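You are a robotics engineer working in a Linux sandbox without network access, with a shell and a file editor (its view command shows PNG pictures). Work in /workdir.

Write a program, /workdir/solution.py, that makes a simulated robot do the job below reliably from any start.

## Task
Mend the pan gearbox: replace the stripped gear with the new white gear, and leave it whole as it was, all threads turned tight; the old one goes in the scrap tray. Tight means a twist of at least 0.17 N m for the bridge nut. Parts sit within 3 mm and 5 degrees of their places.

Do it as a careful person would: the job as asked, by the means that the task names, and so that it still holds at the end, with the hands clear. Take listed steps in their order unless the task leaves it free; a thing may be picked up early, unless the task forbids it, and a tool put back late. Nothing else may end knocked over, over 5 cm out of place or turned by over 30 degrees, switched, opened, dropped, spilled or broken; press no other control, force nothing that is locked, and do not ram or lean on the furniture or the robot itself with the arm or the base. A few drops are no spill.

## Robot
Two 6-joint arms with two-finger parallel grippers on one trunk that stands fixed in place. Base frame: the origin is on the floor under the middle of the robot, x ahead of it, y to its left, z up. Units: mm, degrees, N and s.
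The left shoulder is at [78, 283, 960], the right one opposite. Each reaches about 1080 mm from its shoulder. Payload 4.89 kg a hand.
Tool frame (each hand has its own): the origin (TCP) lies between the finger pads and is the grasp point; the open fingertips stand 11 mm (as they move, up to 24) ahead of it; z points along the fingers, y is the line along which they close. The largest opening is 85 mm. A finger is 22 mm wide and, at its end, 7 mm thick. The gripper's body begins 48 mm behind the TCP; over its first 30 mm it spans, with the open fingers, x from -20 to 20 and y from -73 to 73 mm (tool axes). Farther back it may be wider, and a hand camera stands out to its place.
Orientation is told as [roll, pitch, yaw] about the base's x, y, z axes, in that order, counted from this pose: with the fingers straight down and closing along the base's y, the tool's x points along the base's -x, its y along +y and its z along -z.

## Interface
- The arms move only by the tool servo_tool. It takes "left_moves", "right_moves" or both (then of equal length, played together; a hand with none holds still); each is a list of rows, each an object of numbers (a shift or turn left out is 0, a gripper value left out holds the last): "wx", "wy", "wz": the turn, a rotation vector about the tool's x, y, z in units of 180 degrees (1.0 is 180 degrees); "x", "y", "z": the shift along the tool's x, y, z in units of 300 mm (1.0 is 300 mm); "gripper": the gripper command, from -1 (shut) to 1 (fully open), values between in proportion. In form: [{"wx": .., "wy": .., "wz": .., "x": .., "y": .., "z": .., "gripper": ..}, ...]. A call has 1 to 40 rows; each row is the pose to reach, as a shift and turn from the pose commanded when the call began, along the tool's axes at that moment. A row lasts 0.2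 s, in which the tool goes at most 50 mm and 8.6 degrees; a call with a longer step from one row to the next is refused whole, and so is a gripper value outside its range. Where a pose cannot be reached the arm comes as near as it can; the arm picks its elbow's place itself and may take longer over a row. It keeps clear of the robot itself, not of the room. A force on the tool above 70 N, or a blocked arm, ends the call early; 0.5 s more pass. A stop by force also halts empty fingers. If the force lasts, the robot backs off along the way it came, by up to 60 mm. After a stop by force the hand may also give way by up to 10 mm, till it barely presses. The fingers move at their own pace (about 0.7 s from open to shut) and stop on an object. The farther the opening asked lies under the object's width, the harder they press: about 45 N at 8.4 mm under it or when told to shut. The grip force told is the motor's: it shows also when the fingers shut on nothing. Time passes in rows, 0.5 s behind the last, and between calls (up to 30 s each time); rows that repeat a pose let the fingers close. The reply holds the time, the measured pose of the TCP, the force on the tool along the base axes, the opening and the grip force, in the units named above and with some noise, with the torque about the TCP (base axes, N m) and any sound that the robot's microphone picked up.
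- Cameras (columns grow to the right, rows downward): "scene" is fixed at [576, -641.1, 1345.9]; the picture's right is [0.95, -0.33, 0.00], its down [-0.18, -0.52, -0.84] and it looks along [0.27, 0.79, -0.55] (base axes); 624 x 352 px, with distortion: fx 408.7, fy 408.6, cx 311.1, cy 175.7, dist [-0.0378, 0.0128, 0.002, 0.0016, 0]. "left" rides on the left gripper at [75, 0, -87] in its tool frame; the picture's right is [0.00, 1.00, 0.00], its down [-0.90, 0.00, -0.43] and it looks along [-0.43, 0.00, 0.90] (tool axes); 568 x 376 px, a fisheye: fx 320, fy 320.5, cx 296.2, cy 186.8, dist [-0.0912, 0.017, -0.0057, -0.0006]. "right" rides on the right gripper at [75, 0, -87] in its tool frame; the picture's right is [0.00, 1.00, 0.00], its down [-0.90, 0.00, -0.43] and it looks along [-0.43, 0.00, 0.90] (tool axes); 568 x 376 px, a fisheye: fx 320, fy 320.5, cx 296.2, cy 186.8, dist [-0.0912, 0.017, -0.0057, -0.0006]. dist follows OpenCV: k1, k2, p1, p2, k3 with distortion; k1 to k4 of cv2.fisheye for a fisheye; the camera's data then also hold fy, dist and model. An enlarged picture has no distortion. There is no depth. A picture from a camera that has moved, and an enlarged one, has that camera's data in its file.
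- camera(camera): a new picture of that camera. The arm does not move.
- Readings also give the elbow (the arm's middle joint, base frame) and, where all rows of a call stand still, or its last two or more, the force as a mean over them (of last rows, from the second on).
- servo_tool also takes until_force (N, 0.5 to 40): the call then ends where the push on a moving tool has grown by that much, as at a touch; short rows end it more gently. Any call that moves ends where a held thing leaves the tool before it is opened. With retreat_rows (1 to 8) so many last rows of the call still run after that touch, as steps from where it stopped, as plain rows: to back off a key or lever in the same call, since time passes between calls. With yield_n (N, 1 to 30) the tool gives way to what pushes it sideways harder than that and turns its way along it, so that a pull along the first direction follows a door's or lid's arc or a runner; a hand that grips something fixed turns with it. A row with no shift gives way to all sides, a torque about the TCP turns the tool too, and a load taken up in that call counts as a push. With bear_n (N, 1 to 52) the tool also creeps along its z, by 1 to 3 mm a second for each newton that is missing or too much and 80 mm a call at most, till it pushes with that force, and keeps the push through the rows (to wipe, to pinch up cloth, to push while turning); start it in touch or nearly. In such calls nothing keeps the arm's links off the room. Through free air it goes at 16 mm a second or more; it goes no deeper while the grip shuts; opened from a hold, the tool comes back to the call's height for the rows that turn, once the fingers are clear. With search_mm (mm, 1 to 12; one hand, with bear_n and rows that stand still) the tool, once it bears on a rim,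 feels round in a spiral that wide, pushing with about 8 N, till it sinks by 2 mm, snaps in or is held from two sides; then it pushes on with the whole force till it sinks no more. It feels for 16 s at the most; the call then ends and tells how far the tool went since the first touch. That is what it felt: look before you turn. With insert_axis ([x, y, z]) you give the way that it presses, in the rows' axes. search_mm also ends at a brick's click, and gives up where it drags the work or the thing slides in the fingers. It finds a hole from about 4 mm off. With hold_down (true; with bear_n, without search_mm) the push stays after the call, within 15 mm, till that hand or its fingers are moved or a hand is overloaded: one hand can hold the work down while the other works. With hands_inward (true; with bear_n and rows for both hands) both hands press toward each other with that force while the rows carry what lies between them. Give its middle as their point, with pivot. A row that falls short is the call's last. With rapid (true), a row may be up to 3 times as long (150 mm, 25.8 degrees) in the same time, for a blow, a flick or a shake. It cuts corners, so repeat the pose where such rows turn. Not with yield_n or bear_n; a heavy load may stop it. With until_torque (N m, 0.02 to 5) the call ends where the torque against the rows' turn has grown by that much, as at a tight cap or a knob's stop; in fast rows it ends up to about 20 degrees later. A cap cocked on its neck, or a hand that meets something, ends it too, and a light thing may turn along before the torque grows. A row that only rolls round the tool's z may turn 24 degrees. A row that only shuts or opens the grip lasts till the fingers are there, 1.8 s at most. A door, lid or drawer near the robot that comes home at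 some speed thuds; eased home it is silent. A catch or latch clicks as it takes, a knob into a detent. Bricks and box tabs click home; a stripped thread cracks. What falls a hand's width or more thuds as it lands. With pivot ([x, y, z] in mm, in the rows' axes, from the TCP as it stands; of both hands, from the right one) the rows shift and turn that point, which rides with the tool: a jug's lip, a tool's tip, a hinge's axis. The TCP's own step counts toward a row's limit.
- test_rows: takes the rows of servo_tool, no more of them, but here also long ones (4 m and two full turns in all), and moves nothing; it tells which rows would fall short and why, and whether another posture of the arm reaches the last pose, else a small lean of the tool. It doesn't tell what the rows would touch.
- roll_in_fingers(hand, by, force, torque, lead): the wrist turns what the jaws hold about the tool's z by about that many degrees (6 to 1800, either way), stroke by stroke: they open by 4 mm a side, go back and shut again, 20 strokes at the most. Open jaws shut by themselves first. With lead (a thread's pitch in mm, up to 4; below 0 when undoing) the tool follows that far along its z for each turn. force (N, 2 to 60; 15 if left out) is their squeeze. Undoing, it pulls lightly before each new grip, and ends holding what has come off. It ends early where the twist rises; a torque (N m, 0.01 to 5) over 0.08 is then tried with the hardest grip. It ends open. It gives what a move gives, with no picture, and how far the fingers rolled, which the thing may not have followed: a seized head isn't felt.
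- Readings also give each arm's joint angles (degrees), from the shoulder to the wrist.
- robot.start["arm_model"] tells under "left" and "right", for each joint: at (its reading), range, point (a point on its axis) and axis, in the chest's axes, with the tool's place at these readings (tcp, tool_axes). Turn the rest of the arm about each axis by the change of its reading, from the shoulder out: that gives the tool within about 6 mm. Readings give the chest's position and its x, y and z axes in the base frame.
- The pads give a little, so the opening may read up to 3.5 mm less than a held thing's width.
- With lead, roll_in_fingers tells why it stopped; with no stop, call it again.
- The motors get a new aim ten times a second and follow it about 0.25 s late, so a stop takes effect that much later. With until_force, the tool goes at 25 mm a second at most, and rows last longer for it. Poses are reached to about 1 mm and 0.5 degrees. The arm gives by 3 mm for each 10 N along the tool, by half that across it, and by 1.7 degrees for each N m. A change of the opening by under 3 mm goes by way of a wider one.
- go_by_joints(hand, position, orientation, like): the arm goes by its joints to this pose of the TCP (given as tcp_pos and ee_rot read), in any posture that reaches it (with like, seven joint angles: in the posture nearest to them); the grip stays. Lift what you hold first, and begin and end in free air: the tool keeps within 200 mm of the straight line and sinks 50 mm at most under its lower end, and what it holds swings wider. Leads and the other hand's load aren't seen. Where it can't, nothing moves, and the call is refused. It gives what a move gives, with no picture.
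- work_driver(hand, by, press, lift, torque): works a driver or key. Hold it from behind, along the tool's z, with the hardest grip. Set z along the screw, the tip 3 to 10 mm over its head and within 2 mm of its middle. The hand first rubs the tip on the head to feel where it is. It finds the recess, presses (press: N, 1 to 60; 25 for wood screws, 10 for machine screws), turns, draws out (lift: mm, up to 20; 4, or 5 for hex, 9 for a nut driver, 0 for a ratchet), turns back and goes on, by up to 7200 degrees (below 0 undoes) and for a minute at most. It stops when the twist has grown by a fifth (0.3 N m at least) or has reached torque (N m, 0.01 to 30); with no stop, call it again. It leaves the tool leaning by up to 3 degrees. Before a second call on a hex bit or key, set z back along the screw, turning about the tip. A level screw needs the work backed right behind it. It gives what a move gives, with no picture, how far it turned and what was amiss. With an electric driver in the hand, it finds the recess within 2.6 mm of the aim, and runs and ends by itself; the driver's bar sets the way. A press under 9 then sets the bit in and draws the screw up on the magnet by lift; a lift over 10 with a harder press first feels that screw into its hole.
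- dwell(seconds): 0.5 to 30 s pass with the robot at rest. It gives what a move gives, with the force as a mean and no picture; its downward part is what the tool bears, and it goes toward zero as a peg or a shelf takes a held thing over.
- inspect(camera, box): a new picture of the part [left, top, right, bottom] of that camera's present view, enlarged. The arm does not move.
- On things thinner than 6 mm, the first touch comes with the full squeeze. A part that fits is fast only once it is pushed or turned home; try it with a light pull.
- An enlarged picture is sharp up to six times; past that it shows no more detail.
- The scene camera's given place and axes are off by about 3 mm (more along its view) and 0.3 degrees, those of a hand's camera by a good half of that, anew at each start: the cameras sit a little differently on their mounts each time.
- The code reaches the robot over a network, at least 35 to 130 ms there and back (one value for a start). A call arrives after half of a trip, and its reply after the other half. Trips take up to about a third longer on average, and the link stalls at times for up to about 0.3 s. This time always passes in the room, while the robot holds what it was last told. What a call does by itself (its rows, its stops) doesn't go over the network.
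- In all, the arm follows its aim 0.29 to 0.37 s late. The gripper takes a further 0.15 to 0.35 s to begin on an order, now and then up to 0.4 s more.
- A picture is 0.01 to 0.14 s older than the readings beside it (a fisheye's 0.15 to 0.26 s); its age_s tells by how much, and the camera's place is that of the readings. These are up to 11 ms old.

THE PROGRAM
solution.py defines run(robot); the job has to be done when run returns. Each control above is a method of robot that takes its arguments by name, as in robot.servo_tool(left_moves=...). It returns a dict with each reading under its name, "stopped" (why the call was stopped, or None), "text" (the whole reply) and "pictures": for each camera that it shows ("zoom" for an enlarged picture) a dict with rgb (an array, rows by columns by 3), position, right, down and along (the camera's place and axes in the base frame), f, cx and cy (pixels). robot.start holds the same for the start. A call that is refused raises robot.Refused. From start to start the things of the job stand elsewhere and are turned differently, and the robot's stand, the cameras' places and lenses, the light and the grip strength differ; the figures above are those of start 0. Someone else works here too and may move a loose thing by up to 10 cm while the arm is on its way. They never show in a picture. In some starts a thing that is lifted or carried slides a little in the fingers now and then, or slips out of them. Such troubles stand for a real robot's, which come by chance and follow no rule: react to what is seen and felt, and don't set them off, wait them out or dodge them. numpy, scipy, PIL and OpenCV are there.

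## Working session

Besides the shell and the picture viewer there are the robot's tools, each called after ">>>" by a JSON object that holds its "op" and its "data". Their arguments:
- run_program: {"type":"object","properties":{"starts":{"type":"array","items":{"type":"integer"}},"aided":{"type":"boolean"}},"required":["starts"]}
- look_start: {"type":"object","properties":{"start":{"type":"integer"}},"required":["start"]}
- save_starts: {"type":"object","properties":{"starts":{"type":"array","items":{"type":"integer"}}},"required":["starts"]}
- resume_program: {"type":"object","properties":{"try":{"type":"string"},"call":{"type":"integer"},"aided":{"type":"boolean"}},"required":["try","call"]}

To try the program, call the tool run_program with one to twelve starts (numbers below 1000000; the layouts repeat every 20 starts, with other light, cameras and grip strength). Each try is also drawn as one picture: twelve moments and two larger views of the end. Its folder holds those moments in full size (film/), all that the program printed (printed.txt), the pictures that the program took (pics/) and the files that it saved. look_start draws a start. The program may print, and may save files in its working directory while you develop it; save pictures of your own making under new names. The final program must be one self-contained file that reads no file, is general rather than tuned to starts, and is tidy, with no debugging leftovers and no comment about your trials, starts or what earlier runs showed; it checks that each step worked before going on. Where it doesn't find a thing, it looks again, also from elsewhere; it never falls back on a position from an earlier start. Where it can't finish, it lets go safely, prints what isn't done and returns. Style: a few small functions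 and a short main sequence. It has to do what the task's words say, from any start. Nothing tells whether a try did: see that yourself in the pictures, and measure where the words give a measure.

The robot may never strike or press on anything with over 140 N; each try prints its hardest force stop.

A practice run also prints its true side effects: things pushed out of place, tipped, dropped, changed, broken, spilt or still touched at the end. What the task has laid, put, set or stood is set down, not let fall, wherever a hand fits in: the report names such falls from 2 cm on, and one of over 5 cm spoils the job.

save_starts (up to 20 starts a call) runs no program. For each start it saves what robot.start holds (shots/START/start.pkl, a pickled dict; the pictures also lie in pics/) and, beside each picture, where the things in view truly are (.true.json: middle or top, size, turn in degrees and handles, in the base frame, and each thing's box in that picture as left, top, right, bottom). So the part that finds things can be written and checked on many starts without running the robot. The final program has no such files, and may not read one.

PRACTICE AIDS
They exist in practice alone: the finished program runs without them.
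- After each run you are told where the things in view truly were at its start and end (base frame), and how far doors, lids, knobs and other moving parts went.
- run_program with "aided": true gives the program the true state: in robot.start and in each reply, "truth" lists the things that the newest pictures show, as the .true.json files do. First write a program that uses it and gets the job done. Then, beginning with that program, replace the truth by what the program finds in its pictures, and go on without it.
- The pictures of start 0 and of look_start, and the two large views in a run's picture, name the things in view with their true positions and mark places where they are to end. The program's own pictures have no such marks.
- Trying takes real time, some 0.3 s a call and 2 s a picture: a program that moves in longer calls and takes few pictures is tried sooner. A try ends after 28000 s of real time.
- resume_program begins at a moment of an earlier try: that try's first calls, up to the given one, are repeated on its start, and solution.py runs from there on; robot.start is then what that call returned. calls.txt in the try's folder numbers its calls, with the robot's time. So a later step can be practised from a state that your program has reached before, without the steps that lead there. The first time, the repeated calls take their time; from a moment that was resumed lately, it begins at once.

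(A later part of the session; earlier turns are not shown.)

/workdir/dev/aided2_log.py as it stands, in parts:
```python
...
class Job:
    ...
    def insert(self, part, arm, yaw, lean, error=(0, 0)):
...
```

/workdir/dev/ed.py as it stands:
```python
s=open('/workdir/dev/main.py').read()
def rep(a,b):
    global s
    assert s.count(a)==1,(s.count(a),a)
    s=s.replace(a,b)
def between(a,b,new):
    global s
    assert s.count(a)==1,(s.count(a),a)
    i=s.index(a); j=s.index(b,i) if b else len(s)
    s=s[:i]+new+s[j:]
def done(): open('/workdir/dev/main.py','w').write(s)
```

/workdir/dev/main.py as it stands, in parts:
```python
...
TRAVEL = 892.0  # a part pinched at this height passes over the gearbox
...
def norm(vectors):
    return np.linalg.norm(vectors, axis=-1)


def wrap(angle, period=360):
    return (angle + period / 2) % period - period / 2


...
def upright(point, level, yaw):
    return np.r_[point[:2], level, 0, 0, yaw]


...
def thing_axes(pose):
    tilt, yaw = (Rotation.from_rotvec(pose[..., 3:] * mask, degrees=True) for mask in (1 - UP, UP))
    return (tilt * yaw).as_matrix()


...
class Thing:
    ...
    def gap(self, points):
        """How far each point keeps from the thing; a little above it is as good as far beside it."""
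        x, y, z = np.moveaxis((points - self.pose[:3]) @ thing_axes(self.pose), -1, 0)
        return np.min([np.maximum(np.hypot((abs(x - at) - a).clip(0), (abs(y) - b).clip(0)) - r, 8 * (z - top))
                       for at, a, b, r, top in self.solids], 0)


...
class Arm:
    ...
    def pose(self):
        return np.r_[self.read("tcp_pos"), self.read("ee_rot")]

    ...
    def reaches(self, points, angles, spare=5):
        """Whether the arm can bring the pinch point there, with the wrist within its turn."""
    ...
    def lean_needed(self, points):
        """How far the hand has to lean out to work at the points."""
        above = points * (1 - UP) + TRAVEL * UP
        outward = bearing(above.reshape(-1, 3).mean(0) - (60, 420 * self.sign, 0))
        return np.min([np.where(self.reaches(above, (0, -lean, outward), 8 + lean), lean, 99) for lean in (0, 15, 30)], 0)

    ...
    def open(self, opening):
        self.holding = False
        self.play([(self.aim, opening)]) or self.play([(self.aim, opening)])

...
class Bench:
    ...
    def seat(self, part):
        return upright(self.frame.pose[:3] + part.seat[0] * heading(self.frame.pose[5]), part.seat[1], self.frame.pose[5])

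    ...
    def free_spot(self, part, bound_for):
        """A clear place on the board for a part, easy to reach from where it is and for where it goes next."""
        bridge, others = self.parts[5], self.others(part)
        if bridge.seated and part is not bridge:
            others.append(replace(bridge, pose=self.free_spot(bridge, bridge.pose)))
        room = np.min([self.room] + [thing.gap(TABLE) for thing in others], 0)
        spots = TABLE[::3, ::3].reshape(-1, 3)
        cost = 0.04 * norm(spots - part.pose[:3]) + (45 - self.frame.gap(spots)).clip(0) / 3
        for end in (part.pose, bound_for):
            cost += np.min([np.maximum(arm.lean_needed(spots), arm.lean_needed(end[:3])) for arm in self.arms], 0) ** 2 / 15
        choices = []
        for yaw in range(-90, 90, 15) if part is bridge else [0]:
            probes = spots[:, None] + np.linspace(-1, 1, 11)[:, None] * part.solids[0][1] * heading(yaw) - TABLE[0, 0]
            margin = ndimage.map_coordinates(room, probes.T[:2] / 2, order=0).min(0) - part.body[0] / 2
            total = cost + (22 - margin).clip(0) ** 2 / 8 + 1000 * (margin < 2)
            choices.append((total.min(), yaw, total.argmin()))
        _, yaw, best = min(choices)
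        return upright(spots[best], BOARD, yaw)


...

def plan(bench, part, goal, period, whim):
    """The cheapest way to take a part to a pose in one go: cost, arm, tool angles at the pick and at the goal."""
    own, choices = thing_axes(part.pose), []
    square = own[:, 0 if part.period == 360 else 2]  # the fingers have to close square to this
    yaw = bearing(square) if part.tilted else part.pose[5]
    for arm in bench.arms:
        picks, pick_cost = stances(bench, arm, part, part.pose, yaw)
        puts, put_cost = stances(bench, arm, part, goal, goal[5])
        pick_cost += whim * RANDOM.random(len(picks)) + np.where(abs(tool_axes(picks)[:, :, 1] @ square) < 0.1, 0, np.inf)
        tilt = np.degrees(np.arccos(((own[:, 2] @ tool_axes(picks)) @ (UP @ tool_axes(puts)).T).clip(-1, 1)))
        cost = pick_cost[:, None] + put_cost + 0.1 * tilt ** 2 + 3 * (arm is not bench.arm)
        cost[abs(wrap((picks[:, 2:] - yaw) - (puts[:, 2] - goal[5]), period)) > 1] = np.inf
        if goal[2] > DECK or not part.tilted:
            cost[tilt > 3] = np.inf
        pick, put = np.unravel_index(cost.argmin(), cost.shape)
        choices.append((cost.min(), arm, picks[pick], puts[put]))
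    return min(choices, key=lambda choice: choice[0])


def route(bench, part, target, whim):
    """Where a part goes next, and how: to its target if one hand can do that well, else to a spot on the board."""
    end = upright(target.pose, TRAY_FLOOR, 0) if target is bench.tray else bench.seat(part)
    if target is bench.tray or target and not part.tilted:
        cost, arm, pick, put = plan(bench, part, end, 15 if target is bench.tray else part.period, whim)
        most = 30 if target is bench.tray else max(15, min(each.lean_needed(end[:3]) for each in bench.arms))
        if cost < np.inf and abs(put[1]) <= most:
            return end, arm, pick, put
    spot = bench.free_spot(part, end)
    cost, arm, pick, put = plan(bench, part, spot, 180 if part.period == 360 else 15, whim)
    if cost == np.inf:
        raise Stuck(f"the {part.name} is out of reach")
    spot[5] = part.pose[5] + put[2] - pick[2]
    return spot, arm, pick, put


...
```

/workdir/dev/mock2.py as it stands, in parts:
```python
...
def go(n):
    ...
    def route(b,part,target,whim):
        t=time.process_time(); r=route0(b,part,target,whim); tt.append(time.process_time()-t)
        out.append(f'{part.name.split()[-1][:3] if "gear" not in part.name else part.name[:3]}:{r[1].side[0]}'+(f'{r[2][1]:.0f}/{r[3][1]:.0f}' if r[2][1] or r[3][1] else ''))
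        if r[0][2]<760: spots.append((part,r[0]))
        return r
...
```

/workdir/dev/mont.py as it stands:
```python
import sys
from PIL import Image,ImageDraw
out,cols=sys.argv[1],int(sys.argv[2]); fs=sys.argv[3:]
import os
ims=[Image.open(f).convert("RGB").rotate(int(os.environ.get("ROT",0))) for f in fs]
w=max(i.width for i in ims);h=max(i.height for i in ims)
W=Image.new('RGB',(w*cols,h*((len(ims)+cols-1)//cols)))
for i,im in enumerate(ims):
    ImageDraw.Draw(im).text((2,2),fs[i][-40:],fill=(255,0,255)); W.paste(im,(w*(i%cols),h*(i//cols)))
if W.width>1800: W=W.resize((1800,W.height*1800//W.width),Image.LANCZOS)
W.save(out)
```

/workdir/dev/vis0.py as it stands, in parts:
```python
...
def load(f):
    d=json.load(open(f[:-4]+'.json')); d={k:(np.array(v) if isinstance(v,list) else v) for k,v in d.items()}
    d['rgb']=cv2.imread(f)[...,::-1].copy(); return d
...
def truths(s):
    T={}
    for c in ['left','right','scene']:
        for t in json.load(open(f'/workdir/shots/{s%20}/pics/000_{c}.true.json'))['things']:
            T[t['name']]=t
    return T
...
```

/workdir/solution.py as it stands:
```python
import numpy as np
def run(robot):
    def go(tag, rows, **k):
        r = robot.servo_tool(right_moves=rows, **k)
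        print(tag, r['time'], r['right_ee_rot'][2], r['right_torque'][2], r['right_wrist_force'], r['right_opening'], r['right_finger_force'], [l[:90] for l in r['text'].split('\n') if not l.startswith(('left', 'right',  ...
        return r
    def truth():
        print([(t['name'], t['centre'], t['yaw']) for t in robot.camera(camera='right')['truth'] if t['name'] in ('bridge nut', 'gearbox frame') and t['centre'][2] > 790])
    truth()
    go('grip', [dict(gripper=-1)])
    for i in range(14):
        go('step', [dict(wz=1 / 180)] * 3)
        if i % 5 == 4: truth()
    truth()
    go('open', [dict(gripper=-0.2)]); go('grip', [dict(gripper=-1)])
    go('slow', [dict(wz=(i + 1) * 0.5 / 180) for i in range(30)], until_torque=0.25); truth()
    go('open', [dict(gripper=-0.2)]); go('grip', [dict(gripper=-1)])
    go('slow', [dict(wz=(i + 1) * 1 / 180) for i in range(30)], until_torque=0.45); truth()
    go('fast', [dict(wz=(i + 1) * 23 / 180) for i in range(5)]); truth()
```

```bash
cd /workdir; sed -i 's/        if r\[0\]\[2\]<760: spots/        m.r[r[1].side+"_opening"]=M.hold_of(part)[0]\n        if r[0][2]<760: spots/; s/; out.append(f.v{b.arm.side.*$//' dev/mock2.py
export OMP_NUM_THREADS=1; (python dev/mock2.py $(seq 0 9) > /tmp/a0 2>&1 & python dev/mock2.py $(seq 10 19) > /tmp/a1 2>&1; wait); cat /tmp/a0 /tmp/a1 | cut -c1-300 | head -30; python dev/mont.py /tmp/m.png 4 /tmp/plan*.png
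```

```text
0 347 674 0.6 hub:r nut:r nut:l bri:l out:l bla:l col:l str:l whi:r col:r bla:r out:l bri:l nut:l nut:r hub:r
1 359 700 0.5 hub:l nut:l nut:l bri:l out:l bla:l col:l str:l whi:r-15/-15 whi:l col:l bla:l out:l bri:l nut:l nut:l hub:l
2 421 858 0.5 hub:r nut:r nut:r-15/-15 bri:r out:r bla:r col:r str:r-15/-15 whi:r col:r bla:r out:r bri:r nut:r-15/-15 nut:r hub:r
3 351 695 0.4 hub:r nut:r nut:l bri:l out:l bla:r col:l str:l whi:r-15/-15 col:l bla:r out:r bri:r nut:l nut:l hub:l
Stopped: the bridge nut does not get there: . Not done: fit the bridge nut, fit the bridge nut, fit the turntable hub.
4 404 752 0.7 hub:r nut:r nut:r-30/-30 bri:r out:r-15/-15 bla:r-15/-15 col:r str:l-30/-30 whi:r-15/-15 col:r bla:r-15/-15 out:r-15/-15 bri:r nut:r-30/-30 nut:r-30/-30 nut:r-30/-30 nut:r-30/-30 nut:r-30/-30 nut:r-30/-30 nut:r-30/-30 nut:r-30/-30 nut:r-30/-30 nut:r-30/-30 nut:r-30/-30 nut:r-30/-30
5 359 699 0.5 hub:l nut:l nut:l bri:l out:l bla:l col:l str:l whi:r-15/-15 whi:l col:l bla:l out:l bri:l nut:l nut:l hub:l
6 350 674 0.5 hub:l nut:r nut:r bri:r out:r bla:l col:l str:l whi:r col:l bla:l out:r bri:r nut:r nut:r hub:l
7 348 672 0.5 hub:r nut:r nut:r bri:r out:r bla:r col:l str:l whi:r col:l bla:r out:r bri:r nut:r nut:r hub:r
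8 404 873 0.6 hub:r nut:r nut:l-15/-15 bri:r-15/-15 out:r bla:r col:r str:r-15/-15 whi:r-15/-15 col:r bla:r out:r bri:r-15/-15 nut:l-15/-15 nut:r hub:r
9 347 686 0.6 hub:r-15/-15 nut:r nut:l bri:l out:l-15/-15 bla:l col:l str:l whi:r-15/-15 col:l bla:l out:l-15/-15 bri:l nut:l nut:r hub:r-15/-15
10 347 673 0.5 hub:r nut:r nut:l bri:l-15/-15 out:l bla:l col:l str:l whi:r-15/-15 col:l bla:l out:l bri:l-15/-15 nut:l nut:l hub:l
11 347 672 0.5 hub:r nut:r nut:r bri:r out:r bla:r col:r str:l whi:r col:r bla:r out:r bri:r nut:r nut:r hub:r
12 423 888 0.4 hub:r-15/-15 nut:r-15/-15 nut:l bri:l out:l-15/-15 bla:l col:l str:l whi:r whi:l col:l bla:l out:l-15/-15 bri:l nut:l nut:r-15/-15 hub:r-15/-15
13 363 708 0.4 hub:r nut:r nut:l bri:r out:r bla:l col:l str:l whi:r-15/-30 whi:r col:l bla:l out:r bri:r nut:l nut:r hub:r
14 345 660 0.4 hub:r nut:r nut:l bri:l out:l bla:l col:l str:l whi:l-15/-15 col:l bla:l out:l bri:l nut:l nut:l hub:l
15 439 891 0.5 hub:r nut:r nut:l-15/-15 bri:r15/15 out:r bla:r col:r-15/-15 str:r-15/-15 whi:r-15/-15 col:r-15/-15 bla:r out:r bri:r15/15 nut:l-15/-15 nut:r hub:r
16 349 685 0.6 hub:r nut:r nut:l bri:l out:r bla:r col:l str:l whi:l-15/-15 col:l bla:l out:r bri:l nut:l nut:l hub:l
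17 351 695 0.5 hub:r nut:r nut:l bri:r out:r bla:r col:l str:l whi:r col:l bla:l out:l bri:r nut:l nut:r hub:r
18 345 654 0.4 hub:r nut:r nut:r bri:r out:r bla:r col:r str:r-15/-15 whi:r col:r bla:r out:r bri:r nut:r nut:r hub:r
19 359 693 0.4 hub:l nut:l nut:l bri:l out:l bla:l col:l str:l whi:r-15/-15 whi:l col:l bla:l out:l bri:l nut:l nut:l hub:l
```

View /tmp/m.png

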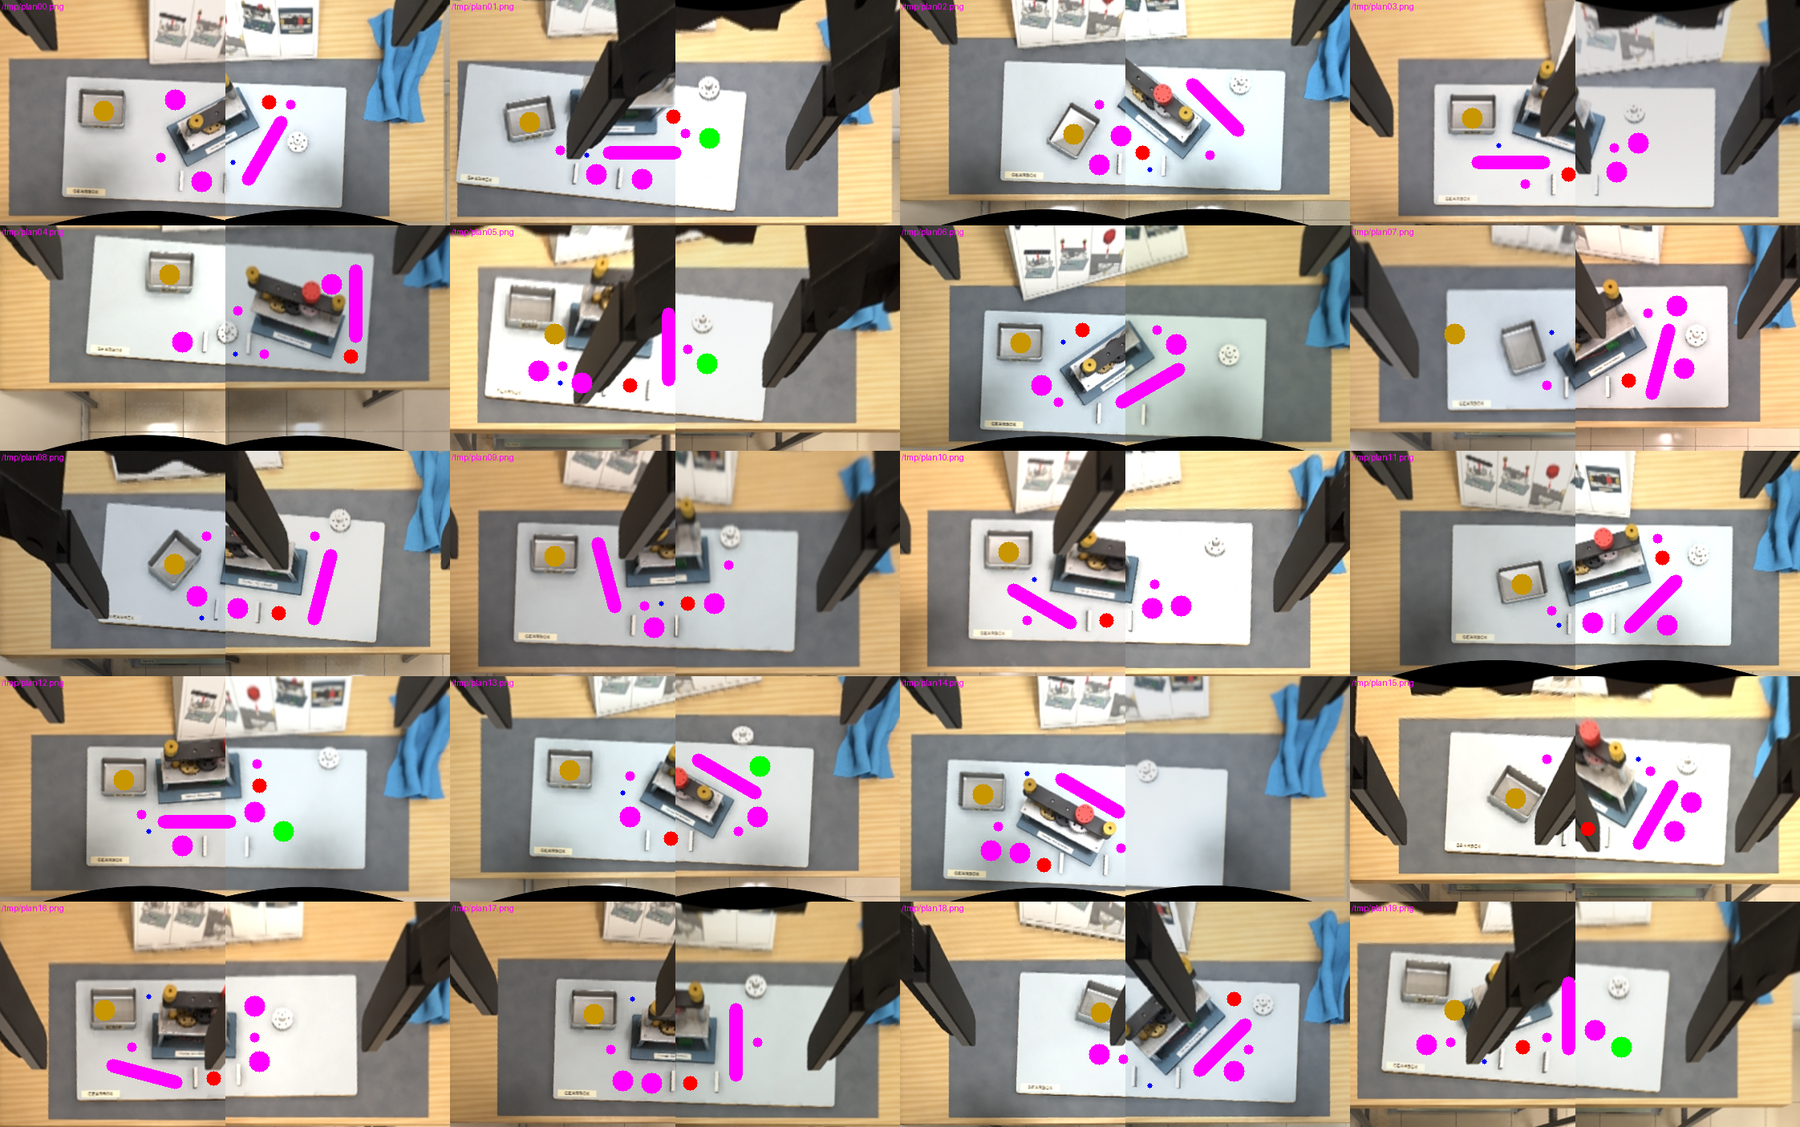

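```bash
cd /workdir; cat > /tmp/t.py <<'E'
import sys,pickle; sys.path.insert(0,'/workdir/dev')
from main import *
from vis0 import truths
np.set_printoptions(suppress=True,precision=0,linewidth=200)
class R: pass
for n in (2,4,8,12,15):
    r=R(); r.start=pickle.load(open(f'shots/{n}/start.pkl','rb')); b=Bench(r); T=truths(n)['gearbox frame']
    b.frame.pose=upright(np.array(T['centre']),749,T['yaw'])
    for nut in b.parts[6:8]:
        s=b.seat(nut)
        if min(a.lean_needed(s[:3]) for a in b.arms)==0: continue
        for arm in b.arms:
            o=[]
            for lean in (0,15,30):
                y=np.arange(-170.,171,5); A=np.c_[0*y,0*y-lean,y]
                sp=max([k for k in range(-150,150) if arm.reaches(np.r_[s[:2],TRAVEL],A,k).any()],default=-999)
                ok=arm.reaches(np.r_[s[:2],860],A,3); o.append((lean,sp,int(ok.sum()*5-5)))
            print(n,s[:2],arm.side,arm.lean_needed(s[:3]),o)
E
python /tmp/t.py
```

```text
2 [902. -29.] left 30 [(0, -50, -5), (15, 20, 95), (30, 81, 135)]
2 [902. -29.] right 15 [(0, -25, -5), (15, 46, 140), (30, 107, 155)]
4 [ 919. -100.] left 99 [(0, -99, -5), (15, -29, -5), (30, 31, 75)]
4 [ 919. -100.] right 15 [(0, -13, -5), (15, 58, 160), (30, 119, 160)]
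8 [861. -13.] left 15 [(0, -7, -5), (15, 64, 165), (30, 125, 165)]
8 [861. -13.] right 15 [(0, 5, 310), (15, 76, 190), (30, 137, 180)]
12 [888. -16.] left 15 [(0, -31, -5), (15, 39, 125), (30, 101, 145)]
12 [888. -16.] right 15 [(0, -17, -5), (15, 53, 150), (30, 115, 160)]
15 [902.  12.] left 15 [(0, -32, -5), (15, 38, 130), (30, 100, 150)]
15 [902.  12.] right 15 [(0, -42, -5), (15, 28, 105), (30, 89, 140)]
```

```bash
cd /workdir; cat > /tmp/e.py <<'E'
import sys; sys.path.insert(0,'/workdir/dev')
from ed import *
rep("(45 - self.frame.gap(spots)).clip(0) / 3","(60 - self.frame.gap(spots)).clip(0) / 3")
rep('''        for end in (part.pose, bound_for):
            cost += np.min([np.maximum(arm.lean_needed(spots), arm.lean_needed(end[:3])) for arm in self.arms], 0) ** 2 / 15
''','''        for end in (part.pose[:3], bound_for[:3]):
            leans = [np.maximum(arm.lean_needed(spots), 0.9 * arm.lean_needed(end)) for arm in self.arms]
            cost += np.min(leans, 0) ** 2 / 15
''')
rep("def plan(bench, part, goal, period, whim):","def plan(bench, part, goal, period, whim, most_lean=90):")
rep('''        tilt = np.degrees(np.arccos(((own''','''        put_cost[abs(puts[:, 1]) > most_lean] = np.inf
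        tilt = np.degrees(np.arccos(((own''')
between('''        cost, arm, pick, put = plan(bench, part, end,''','''            return end''','''        most_lean = max(15, min(arm.lean_needed(end[:3]) for arm in bench.arms))
        period, most_lean = (15, 30) if target is bench.tray else (part.period, most_lean)
        cost, arm, pick, put = plan(bench, part, end, period, whim, most_lean)
        if cost < np.inf:
''')
done()
E
python /tmp/e.py; export OMP_NUM_THREADS=1; (python dev/mock2.py 2 4 8 9 > /tmp/a0 2>&1 & python dev/mock2.py 10 12 13 15 > /tmp/a1 2>&1; wait); cat /tmp/a0 /tmp/a1 | cut -c1-300 | head -30; sed -n 1,12p runs/008_start0/log.txt | cut -c1-400; cat runs/008_start0/printed.txt | head
```

```text
2 421 859 0.5 hub:r nut:r nut:r-15/-15 bri:r out:r bla:r col:r str:r-15/-15 whi:r col:r bla:r out:r bri:r nut:r-15/-15 nut:r hub:r
4 403 864 0.5 hub:r nut:r nut:r-30/-30 bri:r out:r-15/-15 bla:r-15/-15 col:r str:l-30/-30 whi:r-15/-15 col:r bla:r-15/-15 out:r-15/-15 bri:r nut:r-15/-15 nut:r hub:r
8 345 671 0.4 hub:r nut:r nut:r bri:r15/15 out:r bla:r col:r str:r-15/-15 whi:r-15/-15 col:r bla:r out:r bri:r15/15 nut:r nut:r hub:r
9 347 685 0.4 hub:r-15/-15 nut:r nut:l bri:l out:l-15/-15 bla:l col:l str:l whi:r-15/-15 col:l bla:l out:l-15/-15 bri:l nut:l nut:r hub:r-15/-15
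10 347 678 0.4 hub:r nut:r nut:l bri:l out:l bla:l col:l str:l whi:r-15/-15 col:l bla:l out:l bri:l nut:l nut:r hub:r
12 423 889 0.5 hub:r-15/-15 nut:r-15/-15 nut:l bri:l out:l-15/-15 bla:l col:l str:l whi:r whi:l col:l bla:l out:l-15/-15 bri:l nut:l nut:r-15/-15 hub:r-15/-15
13 363 707 0.4 hub:r nut:r nut:l bri:r out:r bla:r col:l str:l whi:r-15/-30 whi:r col:l bla:l out:r bri:r nut:l nut:r hub:r
15 439 890 0.4 hub:r nut:r nut:l-15/-15 bri:r out:r bla:r col:r-15/-15 str:r-15/-15 whi:r-15/-15 col:r-15/-15 bla:r out:r bri:r nut:l-15/-15 nut:r hub:r
frame [823.6   28.68 749.   -62.42]
== pick turntable hub [837.96   1.2  845.   -62.42] left 0 0 13
      truth [('turntable hub', [838.0, 1.0, 853.0], -62.0, 0)]
      miss [ 2.7 -2.2 -0.9 -0.1  0.   0. ]
      miss [ 2.7 -2.2 -0.9 -0.1  0.   0. ]
      miss [ 2.7 -2.2 -0.9 -0.1  0.   0. ]
      miss [ 2.7 -2.2 -0.9 -0.1  0.   0. ]
down         l 17.2 [837.5   1.6 871.    0.1   0.    0. ] [-0.5  0.4  0.4] F [ 0.2  0.3 -0.5] T [-0.02 -0.01  0.03] 48.3 0.0 []
      miss [ 0.5 -0.4 -0.4 -0.1  0.   0. ]
grip         l 18.7 [837.5   1.6 871.3   0.1   0.    0. ] [-0.5  0.4  0.7] F [-0.5 -0.2  1. ] T [ 0.02  0.01 -0.02] 33.7 43.2 []
      offset [ 0.46  0.   -0.7 ]
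drawn        l 20.0 [837.6   1.3 880.8   0.1   0.    0. ] [-0.4  0.1 -0.8] F [0.  0.7 0.5] T [ 0.    0.02 -0.01] 33.7 43.1 ['heard: pop']
Traceback (most recent call last):
  File "solution.py", line 342, in run
    job.take_off(P[k])
    ~~~~~~~~~~~~^^^^^^
  File "solution.py", line 286, in take_off
    else: spot[3] = part.pose[3] - yaw; yaw = 0
```

```bash
cd /workdir; cat > dev/wrap.py <<'E'


# ================= development wrapper (not part of the final program)
import sys as _sys, time as _time, pickle as _pickle, json as _json, traceback as _tb
np.set_printoptions(suppress=True, precision=1, linewidth=250)
_LOG = open("log.txt", "w", buffering=1)
_S = dict(n=0, truth=[], bench=None, states={}, pics=[], t=0)
def _log(*a): print(*a, file=_LOG)
def _who():
    f, out = _sys._getframe(2), []
    while f:
        n = f.f_code.co_name
        if n not in ("play", "glide", "inner", "call", "move") and not n.startswith("_"): out.append(n)
        f = f.f_back
    return "<".join(out[:2])
class _Proxy:
    def __init__(s, r): s.r, s.start, s.Refused = r, r.start, r.Refused
    def __getattr__(s, name):
        def call(**k):
            rep = getattr(s.r, name)(**k); _S["n"] += 1; _S["t"] = rep.get("time", _S["t"])
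            if name == "servo_tool":
                side = "left" if "left_moves" in k else "right"
                g = lambda x: np.array(rep[f"{side}_{x}"])
                extra = [l[:170] for l in rep["text"].split("\n") if not l.startswith(("left_", "right_", "chest", "time"))]
                _log(f"   {_S['n']} {rep['time']} {side[0]} {_who()} r{len(k[side + '_moves'])}", np.r_[g("tcp_pos"), g("ee_rot")], "F", g("wrist_force"), "Tz", g("torque")[2], "o", g("opening"), g("finger_force"), *extra)
            else:
                _S["truth"] = rep.get("truth") or []
            return rep
        return call
_NAMES = {"bridge": "gearbox bridge", "gearbox": "gearbox frame"}
_HALF = {"turntable hub": 8, "bridge nut": 7, "spacer collar": 7.3, "output gear": 14.4, "bridge": 2.5, "gearbox": 51, "scrap tray": 10}
def _err(thing, pose):
    c = pose[:3] + thing_axes(pose)[:, 2] * _HALF.get(thing.name, 9)
    T = [t for t in _S["truth"] if t["name"] == _NAMES.get(thing.name, thing.name)]
    if not T: return "no truth"
    t = min(T, key=lambda t: norm(c - t["centre"]))
    return f"err {c - t['centre']} yaw {wrap(pose[5] - t['yaw'], thing.period):.1f} truetilt {t['tilt']}"
def _wrap(owner, name, after=None, before=None):
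    f = owner[name] if isinstance(owner, dict) else getattr(owner, name)
    def inner(*a, **k):
        if before: before(*a, **k)
        t = _time.process_time()
        try: r = f(*a, **k)
        except (Mishap, Stuck) as e:
            if name in ("carry", "recover", "survey"):
                _log("!! MISHAP", name, repr(e)); print(_S["n"], name, a[1].name if len(a) > 1 else "", "-", e)
            raise
        if after: after(r, _time.process_time() - t, *a, **k)
        return r
    owner.__setitem__(name, inner) if isinstance(owner, dict) else setattr(owner, name, inner)
def _state(bench, part, target):
    _S["states"][_S["n"]] = dict(things=[(t.pose, t.seated) for t in (bench.frame, bench.tray, *bench.parts)], arm=bench.arm.side,
        arms=[{k: (v["position"] if k == "lens" else v) for k, v in vars(a).items() if k not in ("robot", "reply")} for a in bench.arms], step=len(_S["states"]) + _S.get("step0", 0))
    _S["states"] = _pickle.loads(_pickle.dumps(_S["states"]))
    _log("== STEP", len(_S["states"]) - 1 + _S.get("step0", 0), "call", _S["n"], part.name, target and target.name)
    _S["bench"] = bench
def _pic(r, t, arm, *a, **k):
    _S["pics"].append(dict(n=_S["n"], side=arm.side, tool=arm.pose, truth=_S["truth"], who=_who(), **{k: v for k, v in r.items() if k != "rgb"}))
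_G = globals()
_wrap(_G, "refit", lambda r, t, thing, pics, pose, *a: _log(f"  refit {_S['n']} {_who()} {thing.name} score {r[1]:.2f}", r[0], "moved", (r[0] - pose)[:2], _err(thing, r[0])))
_wrap(Bench, "candidate", lambda r, t, b, thing, *a, **k: _log(f"  candidate {_S['n']} {thing.name}", r, _err(thing, r), f"{t:.1f}s"))
_wrap(Bench, "examine", lambda r, t, b, thing, *a, **k: _log(f"  examine {_S['n']} {thing.name} score {r[1]:.2f}", r[0], _err(thing, r[0]), f"{t:.1f}s"))
_wrap(Bench, "stayed", lambda r, t, b, thing: _log(f"  stayed {_S['n']} {thing.name}", r, f"score {_S['score']:.2f}", _err(thing, thing.pose)))
_wrap(_G, "fit", lambda r, t, *a, **k: _S.update(score=r[1]))
_wrap(Arm, "calibrate", lambda r, t, arm, p: _log("  calibrate", arm.side, arm.lens["position"], _S["score"]))
_wrap(Arm, "look", _pic)
_wrap(_G, "route", lambda r, t, b, part, *a: _log("= route", part.name, part.pose, "->", r[0], r[1].side, r[2], r[3]))
_wrap(_G, "bring", before=_state)
for _n in ("carry", "recover"): _wrap(_G, _n)
_wrap(Bench, "survey")
#EXTRA
_run = run
def run(robot):
    try: _run(_Proxy(robot))
    except Exception: _tb.print_exc(-3, file=_sys.stdout)
    print("calls", _S["n"], "time", _S["t"])
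    _pickle.dump(dict(states=_S["states"], pics=_S["pics"], room=_S["bench"] and np.float16(_S["bench"].room)), open("dev.pkl", "wb"))
E
cat dev/main.py dev/wrap.py > solution.py; python -c "
import runpy; runpy.run_path('solution.py')"; rm -f log.txt
```

```text
(no output)
```

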